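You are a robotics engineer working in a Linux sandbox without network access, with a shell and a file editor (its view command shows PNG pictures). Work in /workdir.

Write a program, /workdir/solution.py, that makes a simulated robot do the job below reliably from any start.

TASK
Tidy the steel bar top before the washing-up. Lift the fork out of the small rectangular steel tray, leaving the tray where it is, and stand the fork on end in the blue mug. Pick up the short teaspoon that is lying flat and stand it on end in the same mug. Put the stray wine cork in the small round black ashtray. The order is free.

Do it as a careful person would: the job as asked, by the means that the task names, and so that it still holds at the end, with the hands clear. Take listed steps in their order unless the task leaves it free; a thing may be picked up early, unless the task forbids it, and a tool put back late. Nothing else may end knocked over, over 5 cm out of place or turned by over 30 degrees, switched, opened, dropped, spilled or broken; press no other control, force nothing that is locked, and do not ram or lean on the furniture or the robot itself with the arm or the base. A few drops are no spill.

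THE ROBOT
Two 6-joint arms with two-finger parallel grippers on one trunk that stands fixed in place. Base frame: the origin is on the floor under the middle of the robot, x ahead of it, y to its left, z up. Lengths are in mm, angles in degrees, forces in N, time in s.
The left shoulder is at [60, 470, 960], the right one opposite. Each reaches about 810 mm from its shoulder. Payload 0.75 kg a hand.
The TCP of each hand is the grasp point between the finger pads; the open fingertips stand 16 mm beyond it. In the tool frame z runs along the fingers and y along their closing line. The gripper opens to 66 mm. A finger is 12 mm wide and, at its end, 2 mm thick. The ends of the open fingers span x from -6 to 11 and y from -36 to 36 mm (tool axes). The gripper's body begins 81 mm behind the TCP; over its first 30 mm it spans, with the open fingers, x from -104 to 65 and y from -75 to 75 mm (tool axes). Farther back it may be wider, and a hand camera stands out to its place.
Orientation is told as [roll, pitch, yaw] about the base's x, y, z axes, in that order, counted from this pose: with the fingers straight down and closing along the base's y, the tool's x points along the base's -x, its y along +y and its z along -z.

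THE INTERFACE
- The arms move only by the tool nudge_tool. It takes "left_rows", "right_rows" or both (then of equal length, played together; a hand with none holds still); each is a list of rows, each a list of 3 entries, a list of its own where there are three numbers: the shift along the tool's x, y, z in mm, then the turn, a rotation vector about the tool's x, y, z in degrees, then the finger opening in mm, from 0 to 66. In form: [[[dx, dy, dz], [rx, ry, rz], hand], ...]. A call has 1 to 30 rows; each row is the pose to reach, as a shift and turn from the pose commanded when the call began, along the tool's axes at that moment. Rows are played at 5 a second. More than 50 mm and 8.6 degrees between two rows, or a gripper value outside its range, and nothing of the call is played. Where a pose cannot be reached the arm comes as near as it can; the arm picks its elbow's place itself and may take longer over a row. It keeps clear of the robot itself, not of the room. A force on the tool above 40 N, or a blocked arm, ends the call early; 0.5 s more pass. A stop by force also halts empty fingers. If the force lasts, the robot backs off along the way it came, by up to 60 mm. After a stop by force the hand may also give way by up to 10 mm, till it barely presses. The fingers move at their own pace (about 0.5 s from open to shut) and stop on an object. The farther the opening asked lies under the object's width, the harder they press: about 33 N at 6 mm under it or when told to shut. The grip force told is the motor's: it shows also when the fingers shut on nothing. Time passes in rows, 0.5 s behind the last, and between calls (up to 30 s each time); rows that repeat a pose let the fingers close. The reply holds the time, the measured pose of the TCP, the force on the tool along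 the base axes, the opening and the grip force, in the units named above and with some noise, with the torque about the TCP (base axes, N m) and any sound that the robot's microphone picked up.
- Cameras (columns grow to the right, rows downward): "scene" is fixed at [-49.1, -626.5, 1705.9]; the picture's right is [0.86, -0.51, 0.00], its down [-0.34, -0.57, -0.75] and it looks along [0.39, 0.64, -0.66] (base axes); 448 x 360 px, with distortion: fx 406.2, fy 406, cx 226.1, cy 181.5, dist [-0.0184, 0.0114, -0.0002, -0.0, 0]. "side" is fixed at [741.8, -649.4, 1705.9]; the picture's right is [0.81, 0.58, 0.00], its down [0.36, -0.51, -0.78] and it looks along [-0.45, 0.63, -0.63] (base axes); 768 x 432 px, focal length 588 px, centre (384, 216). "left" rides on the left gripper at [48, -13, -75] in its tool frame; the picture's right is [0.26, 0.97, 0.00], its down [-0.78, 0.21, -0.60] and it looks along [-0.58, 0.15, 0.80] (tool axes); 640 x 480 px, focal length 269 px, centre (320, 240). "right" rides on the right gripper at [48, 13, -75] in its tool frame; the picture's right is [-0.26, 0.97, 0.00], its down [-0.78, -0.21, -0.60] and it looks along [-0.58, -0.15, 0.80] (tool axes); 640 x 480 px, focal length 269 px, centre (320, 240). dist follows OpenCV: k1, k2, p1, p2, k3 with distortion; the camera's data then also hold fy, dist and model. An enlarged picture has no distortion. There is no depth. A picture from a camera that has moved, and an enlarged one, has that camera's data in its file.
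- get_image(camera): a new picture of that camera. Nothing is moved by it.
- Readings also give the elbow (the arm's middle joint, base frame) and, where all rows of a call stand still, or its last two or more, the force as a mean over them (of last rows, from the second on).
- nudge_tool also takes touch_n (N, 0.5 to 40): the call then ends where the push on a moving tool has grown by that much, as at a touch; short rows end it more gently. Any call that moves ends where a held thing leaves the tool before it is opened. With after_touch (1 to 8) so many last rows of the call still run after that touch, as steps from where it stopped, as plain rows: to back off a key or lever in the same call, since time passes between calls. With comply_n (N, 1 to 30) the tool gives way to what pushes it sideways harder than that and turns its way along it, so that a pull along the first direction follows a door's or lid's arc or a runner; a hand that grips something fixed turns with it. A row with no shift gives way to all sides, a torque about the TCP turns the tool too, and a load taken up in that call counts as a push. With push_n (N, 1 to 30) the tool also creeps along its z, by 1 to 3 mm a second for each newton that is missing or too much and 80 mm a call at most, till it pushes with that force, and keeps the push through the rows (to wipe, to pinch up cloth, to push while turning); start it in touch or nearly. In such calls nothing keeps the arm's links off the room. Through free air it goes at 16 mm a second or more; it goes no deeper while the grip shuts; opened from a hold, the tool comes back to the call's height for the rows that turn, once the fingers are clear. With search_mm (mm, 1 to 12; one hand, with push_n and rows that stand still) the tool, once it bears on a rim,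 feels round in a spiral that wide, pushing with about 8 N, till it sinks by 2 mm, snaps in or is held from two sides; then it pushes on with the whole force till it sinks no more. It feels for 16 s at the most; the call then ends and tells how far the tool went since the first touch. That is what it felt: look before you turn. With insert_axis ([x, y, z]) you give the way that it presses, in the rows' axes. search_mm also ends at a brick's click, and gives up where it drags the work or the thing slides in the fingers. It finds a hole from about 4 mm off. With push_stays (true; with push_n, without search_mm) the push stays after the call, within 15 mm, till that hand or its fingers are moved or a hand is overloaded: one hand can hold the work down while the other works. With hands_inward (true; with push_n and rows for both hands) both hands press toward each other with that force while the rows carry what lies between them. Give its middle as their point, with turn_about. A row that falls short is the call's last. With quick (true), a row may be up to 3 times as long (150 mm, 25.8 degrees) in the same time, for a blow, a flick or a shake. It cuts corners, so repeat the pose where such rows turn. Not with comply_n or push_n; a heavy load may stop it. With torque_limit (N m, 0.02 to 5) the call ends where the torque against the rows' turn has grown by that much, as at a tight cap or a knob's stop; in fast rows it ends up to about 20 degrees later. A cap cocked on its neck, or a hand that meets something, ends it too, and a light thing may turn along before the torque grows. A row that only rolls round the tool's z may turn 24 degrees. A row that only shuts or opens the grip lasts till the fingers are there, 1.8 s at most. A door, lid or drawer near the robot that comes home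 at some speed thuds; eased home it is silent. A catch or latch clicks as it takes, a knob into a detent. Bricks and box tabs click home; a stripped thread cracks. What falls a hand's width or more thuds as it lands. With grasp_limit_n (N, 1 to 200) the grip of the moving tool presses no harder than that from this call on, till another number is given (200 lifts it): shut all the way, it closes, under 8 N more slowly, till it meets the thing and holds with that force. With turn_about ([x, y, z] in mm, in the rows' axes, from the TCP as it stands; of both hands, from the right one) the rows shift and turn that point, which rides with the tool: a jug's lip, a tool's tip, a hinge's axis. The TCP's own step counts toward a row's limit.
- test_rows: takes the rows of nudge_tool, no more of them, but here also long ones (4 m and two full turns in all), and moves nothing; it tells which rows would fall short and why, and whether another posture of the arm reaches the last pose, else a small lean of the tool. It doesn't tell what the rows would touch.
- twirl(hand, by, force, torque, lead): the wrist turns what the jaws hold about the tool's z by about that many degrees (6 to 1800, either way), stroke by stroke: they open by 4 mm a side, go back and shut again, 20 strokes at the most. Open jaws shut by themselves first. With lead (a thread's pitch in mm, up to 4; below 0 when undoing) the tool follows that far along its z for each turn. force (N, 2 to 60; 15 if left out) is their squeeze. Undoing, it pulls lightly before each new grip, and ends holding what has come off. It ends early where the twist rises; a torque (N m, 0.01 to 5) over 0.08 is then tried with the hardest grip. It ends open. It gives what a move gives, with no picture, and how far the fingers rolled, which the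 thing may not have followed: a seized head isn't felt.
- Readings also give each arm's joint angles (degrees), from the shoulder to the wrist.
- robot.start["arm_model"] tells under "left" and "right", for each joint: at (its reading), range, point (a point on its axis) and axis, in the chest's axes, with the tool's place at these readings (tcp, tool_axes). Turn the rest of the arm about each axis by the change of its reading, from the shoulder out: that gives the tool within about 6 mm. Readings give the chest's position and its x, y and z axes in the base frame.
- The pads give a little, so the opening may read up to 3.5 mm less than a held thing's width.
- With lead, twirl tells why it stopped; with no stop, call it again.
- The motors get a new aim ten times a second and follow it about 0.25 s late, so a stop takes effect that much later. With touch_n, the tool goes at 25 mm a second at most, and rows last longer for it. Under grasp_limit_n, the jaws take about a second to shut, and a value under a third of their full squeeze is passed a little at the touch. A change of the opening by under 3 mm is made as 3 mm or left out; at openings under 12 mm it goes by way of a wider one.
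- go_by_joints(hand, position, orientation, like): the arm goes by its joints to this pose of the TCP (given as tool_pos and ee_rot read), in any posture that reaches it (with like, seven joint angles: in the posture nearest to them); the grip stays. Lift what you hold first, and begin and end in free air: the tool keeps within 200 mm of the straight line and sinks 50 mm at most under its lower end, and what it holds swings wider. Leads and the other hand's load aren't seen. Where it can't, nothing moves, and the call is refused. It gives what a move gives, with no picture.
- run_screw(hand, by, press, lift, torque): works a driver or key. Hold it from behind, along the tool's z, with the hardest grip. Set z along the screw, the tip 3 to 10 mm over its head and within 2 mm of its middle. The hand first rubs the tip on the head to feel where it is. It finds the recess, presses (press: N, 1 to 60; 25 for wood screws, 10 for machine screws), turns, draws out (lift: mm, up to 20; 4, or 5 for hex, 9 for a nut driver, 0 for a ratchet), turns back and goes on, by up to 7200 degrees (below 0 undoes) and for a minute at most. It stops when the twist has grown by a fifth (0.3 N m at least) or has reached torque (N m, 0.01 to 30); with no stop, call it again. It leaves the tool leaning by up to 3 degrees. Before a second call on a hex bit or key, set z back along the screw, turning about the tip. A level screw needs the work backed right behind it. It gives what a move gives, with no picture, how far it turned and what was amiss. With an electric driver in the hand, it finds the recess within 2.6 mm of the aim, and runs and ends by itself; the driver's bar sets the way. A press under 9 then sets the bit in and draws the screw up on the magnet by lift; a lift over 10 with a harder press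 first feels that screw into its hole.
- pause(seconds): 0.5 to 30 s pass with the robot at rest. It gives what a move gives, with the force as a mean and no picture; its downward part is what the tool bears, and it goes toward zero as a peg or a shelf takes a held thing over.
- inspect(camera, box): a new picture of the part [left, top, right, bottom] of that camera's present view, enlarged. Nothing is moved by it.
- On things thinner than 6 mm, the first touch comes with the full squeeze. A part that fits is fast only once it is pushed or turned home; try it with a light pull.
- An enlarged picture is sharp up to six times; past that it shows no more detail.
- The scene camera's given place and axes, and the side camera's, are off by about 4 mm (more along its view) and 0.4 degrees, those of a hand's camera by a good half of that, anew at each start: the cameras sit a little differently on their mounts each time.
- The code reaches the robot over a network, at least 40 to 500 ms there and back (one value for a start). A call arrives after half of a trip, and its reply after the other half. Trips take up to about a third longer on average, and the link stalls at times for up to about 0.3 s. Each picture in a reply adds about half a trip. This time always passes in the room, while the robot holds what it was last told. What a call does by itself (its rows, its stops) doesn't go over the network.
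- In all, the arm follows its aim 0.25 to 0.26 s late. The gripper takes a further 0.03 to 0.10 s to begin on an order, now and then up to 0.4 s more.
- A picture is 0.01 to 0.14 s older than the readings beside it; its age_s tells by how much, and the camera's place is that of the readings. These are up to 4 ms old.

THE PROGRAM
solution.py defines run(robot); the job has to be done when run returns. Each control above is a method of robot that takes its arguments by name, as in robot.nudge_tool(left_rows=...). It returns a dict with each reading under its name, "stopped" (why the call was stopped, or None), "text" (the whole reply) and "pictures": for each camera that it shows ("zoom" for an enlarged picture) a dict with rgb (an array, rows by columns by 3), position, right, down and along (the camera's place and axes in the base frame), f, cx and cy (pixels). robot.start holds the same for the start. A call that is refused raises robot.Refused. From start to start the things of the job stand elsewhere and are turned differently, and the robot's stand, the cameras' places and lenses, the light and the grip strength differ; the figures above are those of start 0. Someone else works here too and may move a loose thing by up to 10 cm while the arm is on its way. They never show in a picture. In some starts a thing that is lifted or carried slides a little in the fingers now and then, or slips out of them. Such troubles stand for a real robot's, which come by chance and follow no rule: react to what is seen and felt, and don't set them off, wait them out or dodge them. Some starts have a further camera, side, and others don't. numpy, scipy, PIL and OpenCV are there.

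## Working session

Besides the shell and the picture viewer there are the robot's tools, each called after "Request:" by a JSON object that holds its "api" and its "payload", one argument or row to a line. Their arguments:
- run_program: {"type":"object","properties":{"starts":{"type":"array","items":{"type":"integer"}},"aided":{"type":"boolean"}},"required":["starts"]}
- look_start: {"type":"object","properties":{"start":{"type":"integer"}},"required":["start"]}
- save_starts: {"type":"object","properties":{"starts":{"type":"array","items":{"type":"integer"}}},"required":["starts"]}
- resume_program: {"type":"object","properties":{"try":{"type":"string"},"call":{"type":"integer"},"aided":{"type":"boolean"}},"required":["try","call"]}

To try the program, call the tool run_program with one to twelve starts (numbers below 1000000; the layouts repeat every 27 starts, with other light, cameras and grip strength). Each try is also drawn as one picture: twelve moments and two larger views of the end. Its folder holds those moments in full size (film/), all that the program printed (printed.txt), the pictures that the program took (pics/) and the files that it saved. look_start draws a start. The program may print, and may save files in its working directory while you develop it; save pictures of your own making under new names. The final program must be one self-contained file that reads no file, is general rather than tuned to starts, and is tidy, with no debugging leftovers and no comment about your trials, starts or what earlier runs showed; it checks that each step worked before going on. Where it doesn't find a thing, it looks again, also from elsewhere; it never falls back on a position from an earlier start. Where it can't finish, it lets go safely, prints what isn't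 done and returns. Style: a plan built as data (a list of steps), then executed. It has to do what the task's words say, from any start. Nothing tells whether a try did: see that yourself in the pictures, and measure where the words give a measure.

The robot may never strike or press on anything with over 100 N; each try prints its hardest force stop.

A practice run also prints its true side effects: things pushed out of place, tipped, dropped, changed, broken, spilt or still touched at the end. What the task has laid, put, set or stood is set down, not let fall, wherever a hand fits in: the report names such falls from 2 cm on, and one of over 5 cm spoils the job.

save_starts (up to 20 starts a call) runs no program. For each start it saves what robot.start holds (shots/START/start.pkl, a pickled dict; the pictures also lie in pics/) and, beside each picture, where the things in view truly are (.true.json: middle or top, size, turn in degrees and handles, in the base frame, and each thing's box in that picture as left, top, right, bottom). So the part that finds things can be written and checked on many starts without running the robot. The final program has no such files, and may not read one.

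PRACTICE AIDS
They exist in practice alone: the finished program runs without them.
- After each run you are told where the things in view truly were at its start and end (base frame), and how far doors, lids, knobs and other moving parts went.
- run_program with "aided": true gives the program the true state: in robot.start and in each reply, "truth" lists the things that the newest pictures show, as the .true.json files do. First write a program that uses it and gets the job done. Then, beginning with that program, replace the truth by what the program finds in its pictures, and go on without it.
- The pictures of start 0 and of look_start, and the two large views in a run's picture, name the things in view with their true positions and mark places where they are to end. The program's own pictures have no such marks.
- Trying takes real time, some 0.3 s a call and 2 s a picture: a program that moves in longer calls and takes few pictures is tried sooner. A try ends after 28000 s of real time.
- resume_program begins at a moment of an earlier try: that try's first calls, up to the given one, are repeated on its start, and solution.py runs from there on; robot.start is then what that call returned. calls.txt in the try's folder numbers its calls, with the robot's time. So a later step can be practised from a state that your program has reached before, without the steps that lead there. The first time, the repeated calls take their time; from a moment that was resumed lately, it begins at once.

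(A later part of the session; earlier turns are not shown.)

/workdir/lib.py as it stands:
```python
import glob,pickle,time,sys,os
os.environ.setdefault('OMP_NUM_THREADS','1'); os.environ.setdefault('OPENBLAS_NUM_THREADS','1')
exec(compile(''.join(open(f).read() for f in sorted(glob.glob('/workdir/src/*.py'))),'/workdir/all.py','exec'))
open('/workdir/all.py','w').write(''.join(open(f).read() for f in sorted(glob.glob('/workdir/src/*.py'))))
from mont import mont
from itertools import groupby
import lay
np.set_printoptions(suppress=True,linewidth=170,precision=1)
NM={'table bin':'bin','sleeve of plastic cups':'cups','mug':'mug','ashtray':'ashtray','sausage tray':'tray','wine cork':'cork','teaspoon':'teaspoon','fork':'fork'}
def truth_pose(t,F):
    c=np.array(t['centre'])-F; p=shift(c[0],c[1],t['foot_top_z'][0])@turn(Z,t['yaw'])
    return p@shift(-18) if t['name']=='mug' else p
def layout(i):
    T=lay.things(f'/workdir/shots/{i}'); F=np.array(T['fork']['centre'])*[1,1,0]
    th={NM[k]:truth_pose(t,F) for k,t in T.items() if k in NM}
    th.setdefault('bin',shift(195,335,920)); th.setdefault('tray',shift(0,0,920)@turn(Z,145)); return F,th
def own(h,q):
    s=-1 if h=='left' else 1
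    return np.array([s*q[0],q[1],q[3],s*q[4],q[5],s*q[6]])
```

```bash
cd /workdir && cat src/g_plan.py
```

```text
# ---------------------------------------------------------------------------- planning

DOWN = turn(Y, 180)        # the tool with its fingers straight down
TIGHT, ROOMY = 4.0, 20.0   # clearance that is needed, and that is wanted
HOVER = 55.0
WITHDRAWAL = ((20, 6), (32, 42))     # up and back from where the fingers have let go
GRIP_PLACES = {"teaspoon": (-36, -44, -30), "fork": (-42, -30, -54)}
NOWHERE = np.zeros((1, 4))


@dataclass
class Options:
    """Poses to choose from, with what speaks against each."""
    poses: np.ndarray
    cost: np.ndarray


@dataclass
class Space:
    """What one arm has to keep clear of, with the finger opening and the load that it has."""
    arm: Arm
    things: dict
    gap: float
    other_arm: np.ndarray
    load: np.ndarray = None
    margin: float = 0.0

    def clearance(self, joints, on_top=False):
        """The least distance from anything; on_top lets the fingers touch the bar's top."""
        fingers, body = arm_balls(self.arm.hand, self.arm.shoulder, joints, self.gap)
        parts = [body, fingers]
        if self.load is not None:
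            parts.append(carry(links(self.arm.shoulder, joints)[1], self.load))
        balls = np.concatenate(parts, -2).astype(np.float32)
        gaps = room_distance(balls[..., :3], self.things) - balls[..., 3]
        raised = body if on_top else balls
        outer = np.concatenate([body, balls[..., body.shape[-2]::6, :]], -2)
        apart = (cdist(outer[..., :3].reshape(-1, 3), self.other_arm[:, :3]) - self.other_arm[:, 3]).min(1)
        return np.minimum.reduce([gaps.min(-1), (raised[..., 2] - raised[..., 3]).min(-1) - TOP,
                                  (apart.reshape(outer.shape[:-1]) - outer[..., 3]).min(-1) - ROOMY]) - self.margin

    def strain(self, joints):
        """The cost of a nearly straight elbow."""
        bend = joints[..., 2] - self.arm.least_bend
        return np.maximum(14 - bend, 0) ** 2 / 12 + np.maximum(-bend, 0) ** 2

    def strokes(self, tools, on_top=True):
        """Which series of tool poses the arm can follow, in either wrist posture: index, joints, cost."""
        joints = np.concatenate([solve(self.arm.shoulder, tools, flip) for flip in (1, -1)])
        step = np.nan_to_num(abs(np.diff(joints, axis=1)), nan=999).max((1, 2), initial=0)
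        usable = np.flatnonzero((step < 25) & ~np.isnan(joints).any((1, 2)))
        joints = joints[usable]
        clearance = self.clearance(joints, on_top).min(1)
        cost = (np.maximum(ROOMY - clearance, 0) ** 2 / 8 + self.strain(joints).max(1)
                + np.maximum(18 - abs(joints[..., 4]).min(1), 0) ** 2 / 8)
        clear = clearance > TIGHT
        return usable[clear] % len(tools), joints[clear], cost[clear]

    def takings(self, tools):
        """The ways to come down along the fingers to these tool poses."""
        return self.strokes(tools[:, None] @ shift(z=np.array([-HOVER, -HOVER / 2, 0])))

    def placings(self, goals, rise, grip):
        """The ways to lower a piece, held by this grip, to its goals and then to draw the fingers off."""
        up, back = WITHDRAWAL[-1]
        tools = [short_of(goals.poses, height) @ grip for height in (rise, rise / 2, 2)]
        tools.append(shift(z=up) @ goals.poses @ grip @ shift(z=-back))
        which, joints, cost = self.strokes(np.stack(tools, 1))
        return which, joints, cost + goals.cost[which]

    def route(self, start, goal):
        """A curve of joints that keeps clear of everything, and any load low over the bar's top."""
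        def curves(bends, count):
            t = np.linspace(0, 1, count)[:, None]
            bent = 6.75 * t * (1 - t) * np.hstack([1 - t, t]) @ bends.reshape(-1, 2, 6)
            return np.clip(start + t * (goal - start) + bent,
                           np.minimum(JOINT_MIN, start), np.maximum(JOINT_MAX, start))

        def score(bends):
            joints = curves(bends, 26)
            clearance = self.clearance(joints[:, 1:-1])
            cost = (travel(joints[:, 1:], joints[:, :-1]).sum(1) / 5 + self.strain(joints).mean(1)
                    + (np.maximum(1.5 * ROOMY - clearance, 0) ** 3).mean(1) / 100
                    + 5 * np.maximum(wanted - clearance, 0).max(1))
            if self.load is not None:
                middle = transform(links(self.arm.shoulder, joints)[1], self.load[:, :3]).mean(-2)
                astray = np.maximum(np.min(STEEL, 1) + 40 - middle[..., :2], 0).sum(-1)
                cost += (astray / 2 + (middle[..., 2] - TOP) / 5).mean(1)
            return -cost

        straight = curves(np.zeros(12), 80)[0]
        clearance = self.clearance(straight)
        wanted = min(ROOMY, clearance[0] - 1, clearance[-1] - 1)
        if (self.load is None or travel(start, goal) < 15) and clearance.min() > wanted:
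            return straight
        for reach in (8, 16, 30):
            spread = np.diag(np.tile(reach / np.sqrt(JOINT_WEIGHT), 2) ** 2)
            joints = curves(climb(score, np.zeros(12), spread, 14, 60)[1], 80)[0]
            if self.clearance(joints).min() > min(2 * TIGHT, wanted - 2):
                return joints
        raise Setback(f"the {self.arm.hand} arm has no free way")


def short_of(goal, height):
    """A piece's pose on its way down; a leaning one comes aslant, so that its head enters in the middle."""
    way = goal[..., :3, 0] * goal[..., 2:3, 0] + [0, 0, 1]
    return shift(*np.moveaxis(height * way / way[..., 2:], -1, 0)) @ goal


def viewpoints(hand, target, distances):
    """Tool poses that show a point in the free part of the hand's picture."""
    around, slant, spin, distance = grid(range(0, 360, 30), (6, 18, 30, 42, 52), range(0, 360, 30), distances)
    gaze = hand_camera(hand) @ turn(X, 24)
    sight = turn(Z, around) @ turn(Y, slant) @ turn(Z, spin) @ DOWN @ shift(z=-distance)
    return Options(shift(*target) @ sight @ inverse(gaze), (slant / 8) ** 2 + (distance - distances[0]) / 12)


def grasps(name):
    """Ways to pinch a lying piece: tool poses in its frame, with the fingertips on the top."""
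    if name == "cork":
        x, tilt, lean, spin = grid([0], range(-45, 46, 15), range(-20, 21, 10), (0, 180))
        cost = (tilt / 12) ** 2 + (lean / 3) ** 2
    else:
        x, tilt, lean, spin = grid(GRIP_PLACES[name], range(-48, 49, 8), (-8, 0, 8), (0, 180))
        cost = (tilt / 12) ** 2 + (lean / 1.2) ** 2 + abs(x - GRIP_PLACES[name][0]) / 2
    half_width, height = SHAPES[name].section(x)
    tool = shift(x, 0, height) @ turn(X, lean) @ turn(Y, -tilt) @ turn(Z, spin) @ DOWN
    lowest = FINGERTIP_HALF * abs(tool[:, 2, 0]) + (half_width + 4) * abs(tool[:, 2, 1])
    depth = (height - lowest) / -tool[:, 2, 2]
    return Options(tool @ shift(z=depth - FINGERTIP), cost)


def standing_in(name, vessel):
    """Poses of a utensil standing head down, in the frame of its vessel."""
    piece = SHAPES[name]
    spin, lean = grid(range(0, 360, 10), (-10, 0, 8, 16, 22))
    foot = shift(-piece.along[-1], 0, -piece.height[-1])
    middle = piece.section(piece.along[-1] - 90)[1] - piece.height[-1]
    back = 45 * np.tan(np.radians(lean)) - middle / 2
    poses = turn(Z, spin) @ shift(-back, 0, SHAPES[vessel].floor) @ turn(Y, lean) @ turn(Z, 180) @ turn(Y, 90) @ foot
    return Options(poses, ((lean - 10) / 5) ** 2)


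def leaning_in(name, vessel):
    """Poses that a utensil may settle in against the rim of its vessel, in that one's frame."""
    dish, piece = SHAPES[vessel], SHAPES[name]
    place, swing, lean = grid(range(0, 360, 3), range(-45, 46, 15), range(16, 45, 4))
    within = (dish.height - dish.floor) / np.cos(np.radians(np.minimum(lean, 36)))
    rim = turn(Z, place) @ shift(dish.width / 2 - dish.wall - 2, 0, dish.height)
    return rim @ turn(Z, swing) @ turn(Y, lean + 90) @ shift(within - piece.along[-1], 0, -6)


def rolling_in(name, vessel):
    """Poses that a round piece may settle in on the floor of its vessel, in that one's frame."""
    x, y, spin = grid(range(-9, 10, 3), range(-15, 16, 3), range(0, 180, 10))
    return turn(Z, spin) @ shift(x, y, SHAPES[vessel].floor)


def lying_in(name, vessel):
    """Poses of a round piece lying in the middle of its vessel, in that one's frame."""
    spin, roll = grid(range(0, 360, 15), range(-20, 21, 10))
    radius = SHAPES[name].height[0]
    poses = shift(z=SHAPES[vessel].floor + radius) @ turn(Z, spin) @ turn(X, roll) @ shift(z=-radius)
    return Options(poses, (roll / 5) ** 2)


def free_places(name, things):
    """Poses in which a piece can lie on the bar's top, well away from its edges and from everything."""
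    x, y, spin = grid(range(-70, 140, 50), range(-20, 420, 50), range(0, 360, 30))
    poses = shift(x, y, TOP) @ turn(Z, spin)
    balls = carry(poses, SHAPES[name].balls())
    clear = (room_distance(balls[..., :3], things) - balls[..., 3]).min(1) > ROOMY
    return poses[clear & (balls[..., :2] > np.min(STEEL, 1) + ROOMY).all((1, 2))]
```

```bash
cd /workdir && cat src/b_bar.py src/c_kin.py; cat show.py; cat build.sh; cat dev.py
```

```text
# ---------------------------------------------------------------------------- the bar

TOP = 920.0
STEEL = ((-140, 285), (-130, 800))      # x and y range of the flat top beside the sink
# Each fan of ribs: its centre, the radius where the ribs begin, and their outer ends.
RIB_FANS = (
    ((-127.9, 708.3), 100, (
        (-68.2, 187.2), (-23.0, 181.4), (28.9, 180.8), (78.7, 184.0), (79.7, 264.9),
        (76.2, 331.2), (78.8, 393.6), (76.4, 450.3), (84.2, 527.5), (79.7, 593.9),
        (77.0, 661.3), (81.0, 728.7), (77.9, 803.7), (73.9, 905.0), (41.2, 941.8))),
    ((59.3, -146.5), 82, (
        (248.8, -87.2), (249.8, -36.4), (248.3, 18.9), (249.1, 74.7), (242.8, 128.6),
        (202.5, 135.6), (158.8, 146.7), (109.5, 142.2), (59.5, 129.1), (9.4, 129.0),
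        (-90.7, 124.4), (-137.9, 117.5), (-137.4, 57.1), (-136.5, 5.5), (-138.4, -46.1),
        (-140.4, -114.1))),
)
BAR_EDGES = (((-168, -500), (-168, 1000)), ((286, -500), (286, 250)), ((-100, -134), (200, -134)))
# The bar's equipment, as rods (end, end, radius): beer tower, sink tap, cups, bin and beer taps.
FITTINGS = [((155, 455, 1196), (155, 1100, 1196), 50), ((155, 670, TOP), (155, 670, 1196), 50),
            ((267, -364, TOP), (267, -364, 1020), 60), ((267, -364, 1050), (120, -345, 1040), 35),
            ((105, 480, TOP), (105, 480, 1110), 35), ((195, 335, TOP), (195, 335, 1060), 87)]
for tap in (455, 565, 765):
    FITTINGS += [((50, tap, 1196), (225, tap, 1196), 27), ((50, tap, 1196), (50, tap, 1310), 18),
                 ((46, tap, 1196), (42, tap, 1110), 10)]
BACK_ZONES = ((300, -2000, 1110), (165, 440, 1170))    # kept out of: beyond this x and y, under this z


# ---------------------------------------------------------------------------- the things

def box_distance(*excess):
    """The signed distance from a box, given how far a point lies beyond its faces along each axis."""
    return np.sqrt(sum(np.maximum(e, 0) ** 2 for e in excess)) + np.minimum(np.maximum.reduce(excess), 0)


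def rod_distance(points, start, end, radius):
    axis = np.subtract(end, start, dtype=np.float32)
    offset = points - np.float32(start)
    offset -= np.clip(offset @ axis / (axis @ axis), 0, 1)[..., None] * axis
    return np.sqrt(np.einsum("...i,...i", offset, offset)) - radius


def rod_balls(start, end, radius):
    count = 2 + int(norm(np.subtract(end, start)) / radius / 1.2)
    return np.linspace((*start, radius), (*end, radius), count)


def circle(radius, z, count=48):
    angle = np.arange(count) * 2 * np.pi / count
    return np.c_[radius * np.cos(angle), radius * np.sin(angle), np.full(count, z)]


def sides(length, width, z):
    """The ends of a rectangle's four sides."""
    corners = np.array([(1, -1, 1), (1, 1, 1), (-1, 1, 1), (-1, -1, 1)]) * [length / 2, width / 2, z]
    return zip(corners, np.roll(corners, 1, 0))


@dataclass
class Dish:
    """An open thing with an upright wall; it is round unless it has a length."""
    width: float
    height: float
    wall: float
    floor: float
    length: float = None

    def inset(self, points):
        x, y = points[..., 0], points[..., 1]
        if self.length:
            return np.minimum(self.length / 2 - abs(x), self.width / 2 - abs(y))
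        return self.width / 2 - np.hypot(x, y)

    def distance(self, points):
        return box_distance(abs(self.inset(points) - self.wall / 2) - self.wall / 2, points[..., 2] - self.height)

    def support(self, points):
        """The height at which it bears something laid over the points."""
        inset = self.inset(points)
        return np.select([inset > self.wall + 1, inset > -1], [self.floor, self.height])

    def balls(self):
        if self.length:
            return np.vstack([rod_balls(*side, 13) for side in sides(self.length, self.width, 15)])
        return np.c_[circle((self.width - self.wall) / 2, self.height - 9, 20), np.full(20, 9)]


class Mug(Dish):
    BODY = (0, 0, 16), (0, 0, 78), 43
    HANDLE = (((45, 0, 75), (68, 0, 72), 9), ((68, 0, 72), (66, 0, 30), 9), ((66, 0, 30), (45, 0, 22), 9))

    def distance(self, points):
        return np.minimum.reduce([super().distance(points)] + [rod_distance(points, *rod) for rod in self.HANDLE])

    def balls(self):
        return np.vstack([rod_balls(*rod) for rod in (self.BODY, *self.HANDLE)])


@dataclass
class Piece:
    """A long thing as it lies: at each place along x, its half width and its middle's height."""
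    along: tuple
    half_width: tuple
    height: tuple

    def section(self, x):
        return np.interp(x, self.along, self.half_width), np.interp(x, self.along, self.height)

    def line(self, start, end, step, side=0.0, margin=0.0):
        """Points along it, so many half widths and a margin off its middle."""
        x = np.arange(start, end + 1, step)
        half_width, height = self.section(x)
        return np.c_[x, side * (half_width + margin), height]

    def distance(self, points):
        half_width, height = self.section(points[..., 0])
        return box_distance(abs(points[..., 0]) - self.along[-1], abs(points[..., 1]) - half_width,
                            abs(points[..., 2] - height) - np.minimum(half_width, height))

    def balls(self):
        middle = self.line(self.along[0] + 6, self.along[-1] - 4, 8)
        return np.c_[middle, self.section(middle[:, 0])[0] + 3]


SHAPES = {
    "mug": Mug(78, 95, 4, 6),
    "ashtray": Dish(78, 28, 6, 8),
    "tray": Dish(150, 25, 2, 4, length=200),
    "cork": Piece((-22, 22), (11, 11), (11, 11)),
    "fork": Piece((-97.5, -94, -80, -27, 10, 18, 30, 41, 50, 75, 97.5),
                  (1.5, 5, 5.4, 4, 2.5, 3.2, 8.5, 11.5, 12, 11.5, 10.5),
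                  (2, 2, 3, 7, 11, 11, 7, 3, 2, 8, 20)),
    "teaspoon": Piece((-70, -68, -63, -20, 15, 24, 27, 33, 41, 48, 57, 64, 68, 70),
                      (1, 3.2, 4.3, 3.6, 2.2, 2.5, 6.5, 11.3, 13.8, 14.3, 12.5, 9, 5.2, 1),
                      (2, 2, 2.5, 7, 11, 12, 12, 11, 10, 10, 10, 10, 10, 10)),
}


def room_distance(points, things):
    """The distance of points from everything but the bar's top."""
    gaps = [rod_distance(points, *rod) for rod in FITTINGS]
    gaps += [box_distance(x - points[..., 0], y - points[..., 1], points[..., 2] - z) for x, y, z in BACK_ZONES]
    gaps += [SHAPES[name].distance(transform(np.float32(inverse(pose)), points)) for name, pose in things.items()]
    return np.minimum.reduce(gaps)


def blockers_of(things):
    """Balls that fill the fittings and the things, which hide what lies behind them."""
    return np.vstack([rod_balls(*rod) for rod in FITTINGS]
                     + [carry(pose, SHAPES[name].balls()) for name, pose in things.items()])


def resting_poses(name, places, things):
    """The poses of a thing at places (x, y, heading); a piece lies on the floors and rims under it."""
    poses = shift(places[:, 0], places[:, 1], TOP) @ turn(Z, places[:, 2])
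    shape = SHAPES[name]
    if not isinstance(shape, Piece):
        return poses
    middle = shape.line(shape.along[0] + 2, shape.along[-1] - 2, 3)
    points, needed = transform(poses, middle), np.zeros((len(poses), len(middle)))
    for dish in {"tray", "ashtray"} & set(things):
        support = SHAPES[dish].support(transform(inverse(things[dish]), points))
        needed = np.maximum(needed, support - middle[:, 2] + middle[:, 2].min())
    pitches = np.array(sorted(range(-24, 25, 2), key=abs))
    lifts = (needed[:, None] + np.sin(np.radians(pitches))[:, None] * middle[:, 0]).max(2)
    return poses @ shift(z=lifts.min(1)) @ turn(Y, pitches[lifts.argmin(1)])

# ---------------------------------------------------------------------------- the arms

SHOULDERS = {"left": np.array([60.0, 470.0, 960.0]), "right": np.array([60.0, -470.0, 960.0])}
UPPER_ARM, UPPER_ARM_BEND, FOREARM, HAND = 305.85, 11.23, 300.0, 199.75
JOINT_MIN = np.array([-120, -60, 34, -169, -99, -169])
JOINT_MAX = np.array([120, 64, 165, 169, 120, 169])
JOINT_WEIGHT = np.array([1.5, 1.5, 1.0, 0.5, 0.6, 0.3])    # how much a degree of each joint counts
OPEN = 66.0
FINGERTIP, FINGERTIP_HALF = 16.0, 6.0
# A finger's sections along the tool: z, from x, to x, thickness.
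FINGER = ((16, -6, 6, 2), (3, -10, 8, 7), (-10, -14, 10, 12), (-25, -19, 12, 19),
          (-45, -26, 15, 32), (-62, -30, 19, 38))
PALM = [(x, y, -101, 22) for x in (-22, 0) for y in (-56, -19, 19, 56)] + [
    (-82, 0, -110, 30), (-50, 0, -110, 22), (0, 0, -140, 32), (0, 0, -170, 34), (0, 0, -200, 36)]
BODY_MARGIN = 7.0


def hand_camera(hand):
    """The pose of a hand's camera in the tool frame; its axes are right, down and along."""
    side = 1 if hand == "right" else -1
    return shift(48, 13 * side, -75) @ turn(Z, 90 + 15.15 * side) @ turn(X, -36.6)


def finger_corners(gap, side):
    return np.array([(x, side * (gap / 2 + y), z) for z, x0, x1, thick in FINGER
                     for x in (x0, x1) for y in (0, thick)])


def links(shoulder, joints):
    """The poses of the forearm (at the elbow) and of the tool."""
    waist, lift, bend, roll, pitch, spin = np.moveaxis(joints, -1, 0)
    elbow = (shift(*shoulder) @ turn(Z, waist) @ turn(Y, lift + UPPER_ARM_BEND) @ shift(z=UPPER_ARM)
             @ turn(Y, bend - UPPER_ARM_BEND))
    return elbow, elbow @ shift(z=FOREARM) @ turn(Z, roll) @ turn(Y, pitch) @ turn(Z, spin) @ shift(z=HAND)


def solve(shoulder, tool, flip, spare=0):
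    """The joints for tool poses, the wrist bent one way or the other (flip: 1, -1); NaN if none."""
    x, y, z = np.moveaxis(tool[..., :3, 3] - HAND * tool[..., :3, 2] - shoulder, -1, 0)
    cosine = (x * x + y * y + z * z - UPPER_ARM ** 2 - FOREARM ** 2) / (2 * UPPER_ARM * FOREARM)
    bend = np.arccos(np.clip(cosine, -1, 1))
    lift = np.arctan2(np.hypot(x, y), z) - np.arctan2(FOREARM * np.sin(bend),
                                                      UPPER_ARM + FOREARM * np.cos(bend))
    waist = np.arctan2(y, x)
    wrist = turn(Y, -np.degrees(lift + bend)) @ turn(Z, -np.degrees(waist)) @ tool
    joints = np.degrees(np.stack([
        waist, lift, bend, np.arctan2(flip * wrist[..., 1, 2], flip * wrist[..., 0, 2]),
        flip * np.arccos(np.clip(wrist[..., 2, 2], -1, 1)),
        np.arctan2(flip * wrist[..., 2, 1], -flip * wrist[..., 2, 0])], -1))
    joints += [0, -UPPER_ARM_BEND, UPPER_ARM_BEND, 0, 0, 0]
    joints[((joints < JOINT_MIN - spare) | (joints > JOINT_MAX + spare)).any(-1)] = np.nan
    return joints


def arm_balls(hand, shoulder, joints, gap):
    """Balls that cover the fingers, then the rest of the arm."""
    elbow, tool = links(shoulder, joints)
    fingers = np.vstack([finger_corners(gap, side) for side in (-1, 1)])
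    camera = hand_camera(hand)[:3, 3]
    palm = np.array(PALM + [(*camera, 17), (28, camera[1], -90, 14)], float)
    forearm = np.array([(0, 0, z, 36 if z > 150 else 42 - z / 10) for z in range(0, 300, 40)], float)
    body = np.concatenate([carry(tool, palm), carry(elbow, forearm)], -2) + [0, 0, 0, BODY_MARGIN]
    return carry(tool, np.c_[fingers, np.zeros(len(fingers))]), body


def give(joints):
    """How far each joint rests beyond its command, and how far it trails in the direction that it last moved."""
    reach = norm((links(np.zeros(3), joints)[0] @ shift(z=FOREARM))[:2, 3]) / 500
    sag, play = [0, 1.96 * reach - 0.76, 0, 0, 0.14, 0], [0.13, 0.8 * reach + 0.33, 0.38, 0.17, 0.23, 0.2]
    return np.array(sag), np.array(play)


def travel(start, end):
    return norm((end - start) * JOINT_WEIGHT, axis=-1)

from lib import *
def load(d):
    return pickle.load(open(glob.glob(f'/workdir/runs/{d}')[0]+'/log.pkl','rb'))
def img(e): return cv2.imdecode(e['jpg'],1)
def mkview(e):
    v=View(img(e),e['lens'],e['pose'],np.pad(np.ones(np.subtract(img(e).shape[:2],6),np.float32),3),e['arms'])
    return without_fingers(v,e['camera'],e['gap']) if e['camera'] in HANDS else v
if __name__=='__main__':
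    L=load(sys.argv[1]); F=L.get('F',np.zeros(3))
    for i,c in enumerate(L['calls']):
        if len(sys.argv)>2 and not any(w in c['phase'] for w in sys.argv[2:]): continue
        if c['steps'] is None: print(i+1,c['phase'],c['name'],c['args']); continue
        h,steps,j0,sl=c['steps']; cal=Calibration(); cal.state=c['state']; r=c['reply']
        q=own(h,r[h+'_joint angles'])+cal.joint_errors(h); T=links(cal.shoulder(h),q)[1]; W=links(cal.shoulder(h),steps[-1])[1]
        n=c['phase'].split()[-1]; t=c['truth'].get(n)
        print(i+1,c['phase'][:10],h[0],len(steps),'tcp',T[:3,3],'err',(T-W)[:3,3],'F',np.round(r[h+'_contact_force']),'gap',r[h+'_finger_gap'],r['stopped'] or '',t and (np.array(t['centre'])-F,t['yaw'],t['tilt']) or '')
def rebuild(L,n):
    """the Workplace as it was after call n"""
    class R: pass
    R.start=dict(L['start'],pictures=pickle.load(open('/workdir/shots/0/start.pkl','rb'))['pictures'])
    W=Workplace(R); c=L['calls'][n-1]; W.calibration.state=c['state'].copy(); W.calibration.fits=dict.fromkeys(W.calibration.fits,3)
    for k in L['calls'][:n]:
        if 'left_finger_gap' in k['reply']:
            for a in W.arms.values(): a.note(k['reply'])
    for h,a in W.arms.items(): a.load=c['load'][h]
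    W.things=dict([v for v in L['views'] if v['call']<=n][-1]['things'])
    return W
#!/bin/bash
# build.sh final | cheat | log | gather
cd /workdir; cat src/*.py > solution.py
if [ "$1" != final ]; then echo "CHEAT='$1'=='cheat'; GATHER='$1'=='gather'" >> solution.py; cat dev.py >> solution.py; fi
python -m py_compile solution.py


# ======== development shim
import pickle as _pk, time as _time, traceback as _tb
_NM={'table bin':'bin','sleeve of plastic cups':'cups','mug':'mug','ashtray':'ashtray','sausage tray':'tray','wine cork':'cork','teaspoon':'teaspoon','fork':'fork'}
_L=dict(calls=[],views=[],events=[],detects=[]); _T={}; _S={}
def _truth(r):
    for t in r.get('truth') or []:
        if t['name'] in _NM: _T[_NM[t['name']]]=t
    return {_NM[t['name']]:t for t in r.get('truth') or [] if t['name'] in _NM}
class _Rob:
    def __init__(s,r): s.r=r; s.start=r.start; s.Refused=r.Refused; _truth(r.start)
    def __getattr__(s,n):
        def call(**k):
            r=getattr(s.r,n)(**k); td=_S.get('tidier')
            _L['calls'].append(dict(name=n,args=k,reply={a:b for a,b in r.items() if a not in('pictures','truth')},truth=_truth(r),phase=_S.get('phase'),steps=_S.pop('steps',None),
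                state=td and td.calibration.state.copy(),load=td and {h:a.load and tuple(a.load) for h,a in td.arms.items()}))
            return r
        return call
def _wrap(cls,name,pre=None,post=None):
    f=getattr(cls,name)
    def g(self,*a,**k):
        if pre: pre(self,*a,**k)
        r=f(self,*a,**k)
        if post: post(self,r,*a,**k)
        return r
    setattr(cls,name,g)
def _keep(self,v,camera,picture):
    arm=self.arms.get(camera)
    for e in _L['views']:
        if e['id'] is picture:
            e.update(pose=v.pose,fits=dict(self.calibration.fits)); _S.setdefault('vid',{})[id(v.rgb)]=e['n']; _S.setdefault('hold',[]).append(v.rgb); return
    if any(picture is p for p in self.whole.values()) and _L['calls']: return
    e=dict(id=picture,n=len(_L['views']),camera=camera,jpg=cv2.imencode('.jpg',v.rgb,[1,96])[1],lens=v.lens,pose=v.pose,prior=v.pose,arms=v.arms,told=told_pose(picture),joints=arm and arm.readings,gap=arm and arm.gap,
        load=arm and arm.load and tuple(arm.load),truth=dict(_T),phase=_S.get('phase'),call=len(_L['calls']),things=dict(self.things),fits=dict(self.calibration.fits))
    _L['views'].append(e); _S.setdefault('vid',{})[id(v.rgb)]=e['n']; _S.setdefault('hold',[]).append(v.rgb)
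_wrap(Workplace,'view',post=_keep); _wrap(Workplace,'learn',post=_keep)
_wrap(Workplace,'__init__',post=lambda s,r,*a:_S.update(tidier=s))
_wrap(Arm,'send',pre=lambda s,m:_S.setdefault('steps',(s.hand,s.joints[None],s.joints,s.slack)))
_wrap(Arm,'play',pre=lambda s,steps,**k:_S.update(steps=(s.hand,np.array(steps),s.joints,s.slack)))
for _n in ('survey','find_bar'):
    _wrap(Workplace,_n,pre=lambda s,*a,_n=_n:_S.update(phase=_n))
for _n in ('approach','take','bring','lower','release','confirm','recover'):
    _wrap(Courier,_n,pre=lambda s,*a,_n=_n:_S.update(phase=_n+' '+s.errand.piece))
_detect=detect
def detect(name,views,area,things,*a,**k):
    if CHEAT and name in _T:
        t=_T[name]; c=np.array(t['centre'])-_S['F']; p=resting_poses(name,np.array([[c[0],c[1],t['yaw']]]),things)[0]
        p=p@shift(-18) if name=='mug' else p
    else: p=_detect(name,views,area,things,*a,**k)
    _L['detects'].append(dict(name=name,views=[_S['vid'].get(id(v.rgb)) for v in views],area=area,things=things,result=p,truth=_T.get(name),phase=_S.get('phase'),call=len(_L['calls']),args=(a,k)))
    return p
_again=detect_again
def detect_again(name,views,pose,things):
    p=_again(name,views,pose,things)
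    _L['detects'].append(dict(name=name,views=[_S['vid'].get(id(v.rgb)) for v in views],area=around(pose,12),things=things,result=p,truth=_T.get(name),phase=_S.get('phase'),call=len(_L['calls']),args=pose))
    return p
_inside=detect_inside
def detect_inside(name,views,vessel,poses,things):
    p=_inside(name,views,vessel,poses,things); E=Evidence(INSIDE[name],views,things,point=vessel[:3,3]+[0,0,INSIDE[name].level]); b=p if p is not None else vessel@poses[E.total(vessel@poses).argmax()]
    print(name,'inside',round(float(E.score(b)),2))
    _L.setdefault('insides',[]).append(dict(name=name,views=[_S['vid'].get(id(v.rgb)) for v in views],vessel=vessel,things=things,result=p,truth=dict(_T),call=len(_L['calls'])))
    return p
_wrap(Courier,'choose',post=lambda s,r:_L['events'].append((len(_L['calls']),s.errand.piece,s.arm.hand,s.detour)))
_wrap(Courier,'take',post=lambda s,r:s.place.view(s.arm.hand,s.place.robot.get_image(camera=s.arm.hand)['pictures'][s.arm.hand]))
_attempt=attempt
def attempt(action):
    def loud():
        try: action()
        except Setback as e: raise Setback(f"[{len(_L['calls'])} {_S.get('phase')}] "+str(e)[:130])
    return _attempt(loud)
_run=run
def run(robot):
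    r=_Rob(robot); t0=_time.process_time()
    if 'fork' in _T or 'tray' in _T: _L['F']=np.array(_T.get('fork',_T.get('tray'))['centre'])*[1,1,0]; _S['F']=_L['F']-[2,1.3,0]
    if CHEAT:
        Calibration.WITHIN_REACH=_S['F'][:2]+[6,-6]; Calibration.DOUBTS['bar']=(8,8)
    _L['start']={a:b for a,b in robot.start.items() if a not in('pictures',)}
    try: _run(r)
    except Exception: _tb.print_exc(limit=-4)
    finally:
        for e in _L['views']: del e['id']
        _pk.dump(_L,open('log.pkl','wb')); print('cpu',round(_time.process_time()-t0),'calls',len(_L['calls']))
```

```bash
cd /workdir && cat src/h_find.py; ls; ls tries 2>/dev/null | tail -30
```

```text
# ---------------------------------------------------------------------------- finding things

# Tints, as weights for red, green and blue.
DARK, BROWN, WARM = (-0.33, -0.33, -0.33), (0.3, -0.3, -0.9), (1, 0, -1)
BLUE, STEELY = (-1, 0.3, 0.7), (0.6, -0.3, -0.9)
WIDELY, IN_PLACE = 1.35, 0.65     # a match has to be better in a wide area, and may be worse at a known place


def rings(*rows):
    """The lines of a round thing; each row is a radius, a height and the three weights."""
    return [(circle(radius, z), weight) for radius, z, *weight in rows]


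def frames(step, *rows):
    """The lines of a rectangular thing; each row is a length, a width, a height and the three weights."""
    return [(straight(*side, step), weight) for length, width, z, *weight in rows for side in sides(length, width, z)]


def strips(name, *rows):
    """The lines along both sides of a piece; each row is from, to, half widths, margin and the three weights."""
    return [(SHAPES[name].line(start, end, 3, side * sign, margin), weight)
            for start, end, side, margin, *weight in rows for sign in (-1, 1)]


@dataclass
class Appearance:
    lines: list
    tint: tuple       # in which the thing differs from what lies round it
    surround: float   # and how far round it that reaches
    level: float      # the height of its plainest parts
    turns: range      # the headings that look different
    enough: float     # the score from which a match is the thing


APPEARANCES = {
    "mug": Appearance(rings(
        (39, 95, .5, .4, .3), (35, 95, 1, .6, .7), (37, 94, .8, .6, .5), (37, 50, .2, .4, 0),
        (36, 3, .3, .4, .2), (22, 94, -.1, .6, -.1), (46, 95, -.3, -.7, 0),
    ), BLUE, 40, 95, range(1), 0.19),
    "ashtray": Appearance(rings(
        (39, 27, .8, 0, .4), (32, 27, .4, .7, .2), (35.5, 27, .3, .6, .2), (36, 4, .2, 1, -.1),
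        (50, 18, .1, -.5, .1), (20, 18, -.1, .1, -.1),
    ), DARK, 25, 22, range(1), 0.23),
    "tray": Appearance(frames(
        8, (198, 148, 25, .8, -.1, .2), (194, 144, 3, .6, .3, .4), (198, 148, 13, .1, .6, 0),
        (160, 110, 4, -.1, -.4, -.2),
    ), DARK, 15, 25, range(0, 180, 3), 0.17),
    "cork": Appearance(frames(
        4, (40, 8, 21, .3, 1, -.3), (40, 19, 15, .8, .7, .4), (40, 19, 7, .3, .9, 0),
        (44, 22, 11, .3, 0, .1), (58, 34, 11, -.1, -.5, -.1),
    ), WARM, 20, 11, range(0, 180, 15), 0.18),
    "fork": Appearance(strips(
        "fork", (-94, 18, .3, 0, -.1, .3, .1), (-94, 18, 1, 0, .4, .3, .3), (-94, 18, 1, 6, -.1, 0, -.2),
        (-114, -102, 1, 1, 0, -.3, -.3), (21, 48, .4, 0, -.6, .5, -.1), (18, 50, 1, 0, 1, .3, .6),
        (18, 50, 1, 6, 0, -.3, -.2), (51, 54, .4, 0, -.7, .2, .6), (57, 95, .35, 0, .1, .3, .2),
        (54, 95, .95, 0, .3, .3, .3), (54, 95, 1, 7, -.2, -.1, -.4),
    ), DARK, 12, 9, range(0, 360, 3), 0.15),
    "teaspoon": Appearance(strips(
        "teaspoon", (-67, 22, .3, 0, .1, .5, .1), (-67, 22, 1, 0, .7, .1, .2), (-67, 22, 1, 6, -.2, 0, 0),
        (-87, -75, 1, 1, -.6, -.6, -1), (33, 63, .25, 0, .1, .2, .2), (27, 67, .75, 0, .1, .6, .2),
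        (25, 70, 1, 0, .6, .2, .4), (25, 70, 1, 7, .2, -.2, -.1), (77, 86, 1, 4, -.3, -.4, -.1),
    ), BROWN, 12, 8, range(0, 360, 4), 0.14),
}
# How the pieces look in their vessels, where the utensils show only their handles.
INSIDE = {
    "cork": replace(APPEARANCES["cork"], level=19, enough=0.15),
    "teaspoon": Appearance(strips(
        "teaspoon", (-67, -43, .3, 0, 0, .5, .2), (-67, -43, 1, 0, 1, 0, .3), (-67, -43, 1, 5, 0, -.4, -.2),
        (-40, -16, .3, 0, 0, 1, .2), (-40, -16, 1, 0, 1, 0, .3), (-40, -16, 1, 5, 0, -.8, -.2),
    ), STEELY, 10, 105, range(1), 0.12),
    "fork": Appearance(strips(
        "fork", (-94, -49, .3, 0, 0, .5, .2), (-94, -49, 1, 0, 1, 0, .3), (-94, -49, 1, 5, 0, -.4, -.2),
        (-46, -4, .3, 0, 0, .5, .1), (-46, -4, 1, 0, .5, 0, .1), (-46, -4, 1, 5, 0, -.3, -.1),
    ), STEELY, 10, 125, range(1), 0.14),
}


class Evidence:
    """What some views show of one appearance, in an area of the top or else round a point in the air."""

    def __init__(self, appearance, views, things, area=((0, 0), (0, 0)), point=None):
        self.appearance, self.area, self.pattern = appearance, area, pattern_of(appearance.lines)
        reach = norm(self.pattern.points[:, :2], axis=1).max() + 20 + np.ptp(self.pattern.points[:, 2])
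        planes = [shift(z=TOP + appearance.level) if point is None else plane_facing(view, point) for view in views]
        self.layers = [Layer(view, np.add(area, [-reach, reach]), plane, blockers_of(things),
                             appearance.tint, appearance.surround) for view, plane in zip(views, planes)]
        self.fields = [blur(layer.field, 0.8) for layer in self.layers]

    def total(self, poses):
        fits = sum(layer.match(field, self.pattern, poses) for layer, field in zip(self.layers, self.fields))
        return fits / abs(self.pattern.weight).sum()

    def seen(self, pose):
        """In how many views the pattern is seen."""
        points, weights = transform(pose, self.pattern.points)[None], abs(self.pattern.weight).sum(1)
        return sum(look_up(layer.seen, layer.cells(points))[0] @ weights for layer in self.layers) / weights.sum()

    def score(self, pose):
        return self.total(pose[None])[0] / (self.seen(pose) + 0.25) ** 0.85

    def refine(self, name, place, things, stiffness=0.0):
        """The best resting pose near a place (x, y, heading), to which a spring of some stiffness ties it."""
        def fit(places):
            return self.total(resting_poses(name, places, things)) - stiffness * ((places - place) ** 2).sum(1)

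        return resting_poses(name, climb(fit, place, 9 * np.eye(3), 8, 60)[1][None], things)[0]

    def rough_places(self, count):
        """The places (x, y, heading) where the pattern fits all the layers together best."""
        pattern = self.pattern[abs(self.pattern.points[:, 2] - self.appearance.level) < 13]
        field = sum(blur(layer.field, 1.3)[::2, ::2] for layer in self.layers)
        field /= np.sqrt(1 + blur(sum(layer.seen[::2, ::2] for layer in self.layers), 5))[..., None]
        spectrum, scores = rfft2(field, axes=(0, 1)), []
        for angle in self.appearance.turns:
            cells = np.round(transform(turn(Z, angle), pattern.points)[:, :2] / (2 * STEP)).astype(int)
            double = 2 * (np.arctan2(pattern.along[:, 1], pattern.along[:, 0]) + np.radians(angle))
            kernel, edge, rest = np.zeros_like(field), pattern.weight[:, 0], pattern.weight[:, 1:]
            np.add.at(kernel, tuple(cells.T), np.c_[edge * np.cos(double), edge * np.sin(double), rest])
            scores.append(irfft2((spectrum * rfft2(kernel, axes=(0, 1)).conj()).sum(-1), field.shape[:2]))
        places = self.layers[0].corner + 2 * STEP * np.moveaxis(np.indices(field.shape[:2]), 0, -1)
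        within = ((places > np.min(self.area, 1)) & (places < np.max(self.area, 1))).all(-1)
        best, angles = np.max(scores, 0) * within, np.take(self.appearance.turns, np.argmax(scores, 0))
        peaks = np.flatnonzero(within & (best == cv2.dilate(best, np.ones((7, 7)))))
        peaks = peaks[np.argsort(-best.flat[peaks])[:count]]
        return np.c_[places.reshape(-1, 2)[peaks], angles.flat[peaks]]


def around(pose, reach):
    return np.clip(pose[:2, 3, None] + [-reach, reach], *np.transpose(STEEL)[..., None])


def detect(name, views, area, things):
    """The pose of a thing whose middle lies in an area, or None if the views do not show it there."""
    evidence = Evidence(APPEARANCES[name], views, things, area)
    poses = [evidence.refine(name, place, things) for place in evidence.rough_places(5)]
    pose = max(poses, key=evidence.score, default=None)
    lookalikes = WIDELY if np.ptp(area, axis=1).max() > 300 else 1
    return pose if poses and evidence.score(pose) > lookalikes * evidence.appearance.enough else None


def detect_again(name, views, pose, things):
    """The pose of a thing that should still lie where it was seen, or None if it does not."""
    evidence = Evidence(APPEARANCES[name], views, things, around(pose, 12))
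    pose = evidence.refine(name, np.r_[pose[:2, 3], heading(pose)], things, 0.001)
    return pose if evidence.score(pose) > IN_PLACE * evidence.appearance.enough else None


def detect_inside(name, views, vessel, poses, things):
    """The one of these poses in a vessel in which the views show a piece, or None."""
    evidence = Evidence(INSIDE[name], views, things, point=vessel[:3, 3] + [0, 0, INSIDE[name].level])
    pose = vessel @ poses[evidence.total(vessel @ poses).argmax()]
    return pose if evidence.score(pose) > evidence.appearance.enough else None


def turned_to_handle(mug, views, things):
    """The mug's pose, turned to where the views show blue beside its body."""
    poses = mug @ turn(Z, np.arange(0, 360, 6))
    points = transform(poses, np.vstack([straight(start, end, 6) for start, end, _ in Mug.HANDLE[:2]]))
    body, votes = carry(mug, rod_balls(*Mug.BODY)), np.zeros(len(poses))
    for view in views:
        behind = np.insert(onto_plane(view.pose[:3, 3], points, TOP), 2, TOP, -1)
        seen = view.sees(behind, body) & view.sees(points, blockers_of(things))
        if seen.any():
            blue = view.sample(blur(np.log(np.float32(view.rgb) + 20) @ np.float32(BLUE), 1), points)
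            votes += ((np.clip((blue - np.median(blue[seen])) / 0.3, 0, 1) - 0.25) * seen).sum(1)
    return poses[votes.argmax()]
__pycache__
all.py
ba.py
ba2.pkl
ba2.py
ba3.py
build.sh
data.py
dev.py
dry.py
exp1.py
exp2.py
fans.pkl
fing.py
fits.pkl
geo.py
kin.py
lay.py
lib.py
loc.py
map1.npy
map1.py
map2.py
marks.pkl
mont.py
p1.py
p2.py
p3.py
patch1.py
pics
runs
setfans.py
shots
show.py
solution.py
src
src_v1
src_v2
src_v3
start0
sv.py
t1.py
t10.py
t11.py
t12.py
t13.py
t14.py
t15.py
t16.py
t17.py
t18.py
t19.py
t2.py
t20.py
t21.py
t22.py
t23.py
t24.py
t25.py
t26.py
t27.py
t28.py
t29.py
t3.py
t30.py
t31.py
t32.py
t33.py
t34.py
t35.py
t36.py
t37.py
t38.py
t39.py
t4.py
t40.py
t41.py
t42.py
t43.py
t44.py
t45.py
t5.py
t6.py
t7.py
t8.py
t9.py
trk.pkl
tune.py
tune2.py
v
```

```bash
cd /workdir && ls runs | tr '\n' ' '; echo; python show.py '013*32' 'take teaspoon' 'recover teaspoon' | head -60
```

```text
003_start0 004_start0 004_start4 004_start7 004_start9 005_start0 006_start0 007_start0 008_start1 008_start2 008_start3 008_start4 008_start5 008_start6 008_start7 008_start8 009_start10 009_start11 009_start12 009_start13 009_start14 009_start15 009_start16 009_start17 009_start9 010_start18 010_start19 011_start18 011_start19 011_start20 011_start21 011_start22 011_start23 011_start24 011_start25 011_start26 012_start19 012_start22 012_start23 012_start26 012_start27 012_start28 013_start29 013_start30 013_start31 013_start32 013_start33 013_start34 013_start35 013_start36 013_start37 013_start38 013_start39 013_start40 
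85 take teasp r 6 tcp [-89.4 236.2 959.2] err [ 1.  -0.2 -1.8] F [17. 24.  5.] gap 30.0  (array([-65., 211., 927.]), -41.0, 0)
86 take teasp r 5 tcp [-95.1 240.9 941.9] err [ 0.4 -0.1 -2.2] F [15. 22.  3.] gap 30.0  (array([-65., 211., 927.]), -41.0, 0)
87 take teasp r 1 tcp [-95.8 242.1 941.9] err [-0.7  1.2  0. ] F [ 8. 11. -1.] gap 30.0  (array([-65., 211., 927.]), -41.0, 0)
88 take teasp r 1 tcp [-96.1 242.3 942. ] err [-0.3  0.2  0.1] F [11. 16.  3.] gap 30.0  (array([-65., 211., 927.]), -41.0, 0)
89 take teasp r 1 tcp [-96.1 242.1 939.4] err [-0.  -0.1 -2.6] F [12. 17.  4.] gap 30.0  (array([-65., 211., 927.]), -41.0, 0)
90 take teasp r 1 tcp [-96.4 241.7 935.7] err [-0.3 -0.5 -3.7] F [12. 17.  3.] gap 30.0  (array([-65., 211., 927.]), -41.0, 0)
91 take teasp r 1 tcp [-96.7 242.3 936.2] err [-0.3  0.6  0.5] F [12. 18.  8.] gap 30.2  (array([-65., 211., 927.]), -41.0, 0)
92 take teasp r 1 tcp [-96.3 242.2 936.6] err [ 0.3 -0.1  0.4] F [12. 18.  9.] gap 30.2  (array([-65., 211., 927.]), -41.0, 0)
93 take teasp r 1 tcp [-96.9 241.8 946.6] err [-0.5 -0.3  9.9] F [ -6. -11.  -6.] gap 30.0  (array([-65., 211., 927.]), -41.0, 0)
94 take teasp r 1 tcp [-96.6 241.7 947. ] err [ 0.3 -0.2  0.4] F [-2. -3. -2.] gap 0.0  (array([-65., 211., 927.]), -41.0, 0)
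95 recover te r 1 tcp [-96.4 242.  947.5] err [0.2 0.3 0.5] F [-1. -3. -0.] gap 30.0  (array([-65., 211., 927.]), -41.0, 0)
96 recover te r 7 tcp [-83.4 230.8 986.7] err [ 1.2  0.4 -4.6] F [-16. -22.  -8.] gap 30.0  (array([-65., 211., 927.]), -41.0, 0)
107 take teasp r 6 tcp [-89.6 236.2 955.9] err [ 0.4  0.1 -5.2] F [12. 17.  5.] gap 30.0  (array([-65., 211., 927.]), -41.0, 0)
108 take teasp r 5 tcp [-94.9 241.2 945.1] err [0.2 0.4 1.1] F [13. 19.  3.] gap 30.0  (array([-65., 211., 927.]), -41.0, 0)
109 take teasp r 1 tcp [-95.1 240.8 942.9] err [-0.2 -0.4 -2.2] F [12. 18.  4.] gap 30.0  (array([-65., 211., 927.]), -41.0, 0)
110 take teasp r 1 tcp [-94.9 241.  940.8] err [ 0.2  0.2 -2.1] F [12. 18.  4.] gap 30.0  (array([-65., 211., 927.]), -41.0, 0)
111 take teasp r 1 tcp [-94.7 241.2 938.7] err [ 0.2  0.2 -2.1] F [10. 16.  3.] gap 30.0  (array([-65., 211., 927.]), -41.0, 0)
112 take teasp r 1 tcp [-94.7 241.1 936.1] err [-0.  -0.1 -2.6] F [13. 17.  6.] gap 30.0  (array([-65., 211., 927.]), -41.0, 0)
113 take teasp r 1 tcp [-94.7 241.1 936.5] err [0.  0.  0.4] F [6. 8. 4.] gap 30.2  (array([-65., 211., 927.]), -41.0, 0)
114 take teasp r 1 tcp [-94.8 241.5 936.5] err [-0.1  0.4  0. ] F [12. 15. 10.] gap 30.5  (array([-65., 211., 927.]), -41.0, 0)
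115 take teasp r 1 tcp [-94.8 241.5 935.9] err [ 0.  -0.1 -0.6] F [11. 14. 12.] gap 31.0  (array([-65., 211., 927.]), -41.0, 0)
116 take teasp r 1 tcp [-95.6 241.1 941.6] err [-0.8 -0.3  5.7] F [-2. -5. -2.] gap 30.0  (array([-65., 211., 927.]), -41.0, 0)
117 take teasp r 1 tcp [-95.8 241.4 942.8] err [-0.3  0.2  1.1] F [ -8. -11.  -5.] gap 0.0  (array([-65., 211., 927.]), -41.0, 0)
118 recover te r 1 tcp [-95.4 241.9 943.3] err [0.4 0.6 0.6] F [-2. -2. -1.] gap 30.0  (array([-65., 211., 927.]), -41.0, 0)
119 recover te r 7 tcp [-82.6 229.2 990.3] err [ 0.3 -0.7  0.2] F [-16. -20.  -8.] gap 30.0  (array([-65., 211., 927.]), -41.0, 0)
130 take teasp r 6 tcp [-90.3 236.  956.1] err [-0.5 -0.3 -5. ] F [18. 23.  3.] gap 30.0  (array([-65., 211., 927.]), -41.0, 0)
131 take teasp r 5 tcp [-94.6 241.1 946.1] err [0.3 0.1 2. ] F [15. 20.  2.] gap 30.0  (array([-65., 211., 927.]), -41.0, 0)
132 take teasp r 1 tcp [-94.4 241.3 944. ] err [ 0.2  0.2 -2.1] F [15. 22.  3.] gap 30.0  (array([-65., 211., 927.]), -41.0, 0)
133 take teasp r 1 tcp [-94.9 242.3 942.4] err [-0.4  1.  -1.5] F [14. 19.  3.] gap 30.0  (array([-65., 211., 927.]), -41.0, 0)
134 take teasp r 1 tcp [-95.7 241.  938.1] err [-0.9 -1.3 -4.3] F [14. 21.  2.] gap 30.0  (array([-65., 211., 927.]), -41.0, 0)
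135 take teasp r 1 tcp [-95.7 240.8 936.3] err [-0.  -0.2 -1.8] F [15. 21.  4.] gap 30.0  (array([-65., 211., 927.]), -41.0, 0)
136 take teasp r 1 tcp [-95.5 241.  935.8] err [ 0.2  0.2 -0.5] F [14. 19.  6.] gap 30.5  (array([-65., 211., 927.]), -41.0, 0)
137 take teasp r 1 tcp [-95.3 241.3 936.7] err [0.2 0.3 0.9] F [12. 17.  7.] gap 30.5  (array([-65., 211., 927.]), -41.0, 0)
138 take teasp r 1 tcp [-95.6 241.4 936.6] err [-0.3  0.1 -0.1] F [12. 16. 10.] gap 30.8  (array([-65., 211., 927.]), -41.0, 0)
139 take teasp r 1 tcp [-96.5 240.3 940.2] err [-1.  -1.2  3.6] F [-6. -9. -7.] gap 30.0  (array([-65., 211., 927.]), -41.0, 0)
140 take teasp r 1 tcp [-96.8 240.5 941.7] err [-0.2  0.3  1.6] F [ 1. -0. -2.] gap 0.0  (array([-67., 209., 927.]), -40.0, 15)
141 recover te r 1 tcp [-96.1 241.1 945.8] err [0.7 0.5 4. ] F [ -7. -11.  -6.] gap 30.0  (array([-64., 212., 927.]), -40.0, 13)
142 recover te r 7 tcp [-79.1 230.8 986.6] err [ 1.7  0.6 -5.8] F [-16. -22.  -8.] gap 30.0  (array([-64., 212., 927.]), -40.0, 13)
153 take teasp r 6 tcp [-90.1 236.5 953.1] err [-0.  -0.3 -7.9] F [16. 23.  3.] gap 30.0  (array([-64., 212., 927.]), -40.0, 13)
154 take teasp r 5 tcp [-95.  240.9 951.4] err [ 0.3 -0.3  7.4] F [10. 13.  0.] gap 30.0  (array([-64., 212., 927.]), -40.0, 13)
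155 take teasp r 1 tcp [-94.5 241.5 950.3] err [ 0.4  0.5 -1.1] F [15. 22.  4.] gap 30.0  (array([-64., 212., 927.]), -40.0, 13)
156 take teasp r 1 tcp [-94.9 240.8 946.1] err [-0.4 -0.7 -4.2] F [16. 23.  3.] gap 30.0  (array([-64., 212., 927.]), -40.0, 13)
157 take teasp r 1 tcp [-95.4 241.8 944.5] err [-0.4  1.  -1.6] F [14. 19.  2.] gap 30.0  (array([-64., 212., 927.]), -40.0, 13)
158 take teasp r 1 tcp [-94.9 242.3 943.4] err [ 0.4  0.5 -1.1] F [14. 18.  3.] gap 30.0  (array([-64., 212., 927.]), -40.0, 13)
159 take teasp r 1 tcp [-95.  242.2 941.3] err [-0.  -0.1 -2.1] F [13. 18.  4.] gap 30.0  (array([-64., 212., 927.]), -40.0, 13)
160 take teasp r 1 tcp [-95.2 241.8 938.1] err [-0.2 -0.4 -3.2] F [12. 18.  4.] gap 30.0  (array([-64., 212., 927.]), -40.0, 13)
161 take teasp r 1 tcp [-95.2 241.7 937.5] err [ 0.  -0.1 -0.6] F [10. 14.  2.] gap 30.0  (array([-64., 212., 927.]), -40.0, 13)
162 take teasp r 1 tcp [-94.8 242.2 936.8] err [ 0.4  0.5 -0.7] F [13. 19.  7.] gap 30.2  (array([-64., 212., 927.]), -40.0, 13)
163 take teasp r 1 tcp [-94.7 242.  936.5] err [ 0.  -0.1 -0.3] F [12. 17.  9.] gap 30.2  (array([-64., 212., 927.]), -40.0, 13)
164 take teasp r 1 tcp [-95.6 240.6 943.6] err [-0.9 -1.5  7.1] F [ -6. -10.  -6.] gap 30.0  (array([-64., 212., 927.]), -40.0, 13)
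165 take teasp r 1 tcp [-96.3 241.3 944.1] err [-0.6  0.8  0.5] F [-3. -5. -5.] gap 0.0  (array([-64., 212., 927.]), -40.0, 13)
166 recover te r 1 tcp [-96.1 241.7 944.7] err [0.2 0.3 0.5] F [-1. -0. -0.] gap 30.0  (array([-64., 212., 927.]), -40.0, 13)
167 recover te r 7 tcp [-82.5 231.1 983.9] err [ 0.8  0.5 -6.1] F [-17. -23.  -8.] gap 30.0  (array([-64., 212., 927.]), -40.0, 13)
177 take teasp r 6 tcp [-88.5 236.8 959. ] err [ 1.1 -0.6 -2.1] F [17. 23.  4.] gap 30.0  (array([-64., 212., 927.]), -40.0, 13)
178 take teasp r 5 tcp [-94.4 241.9 942.8] err [ 0.4 -0.1 -1.2] F [17. 24.  3.] gap 30.0  (array([-64., 212., 927.]), -40.0, 13)
179 take teasp r 1 tcp [-95.1 242.6 941.3] err [-0.6  0.7 -1.6] F [16. 23.  3.] gap 30.0  (array([-64., 212., 927.]), -40.0, 13)
180 take teasp r 1 tcp [-94.8 242.8 940.1] err [ 0.2  0.2 -1.1] F [15. 22.  3.] gap 30.0  (array([-64., 212., 927.]), -40.0, 13)
181 take teasp r 1 tcp [-94.9 242.7 938. ] err [-0.  -0.1 -2.1] F [14. 20.  2.] gap 30.0  (array([-64., 212., 927.]), -40.0, 13)
182 take teasp r 1 tcp [-94.9 242.6 935.9] err [-0.  -0.1 -2.1] F [15. 20.  3.] gap 30.0  (array([-64., 212., 927.]), -40.0, 13)
183 take teasp r 1 tcp [-94.9 243.1 936.4] err [-0.   0.5  0.4] F [14. 19.  7.] gap 30.2  (array([-64., 212., 927.]), -40.0, 13)Exception ignored on flushing sys.stdout:
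BrokenPipeError: [Errno 32] Broken pipe
```

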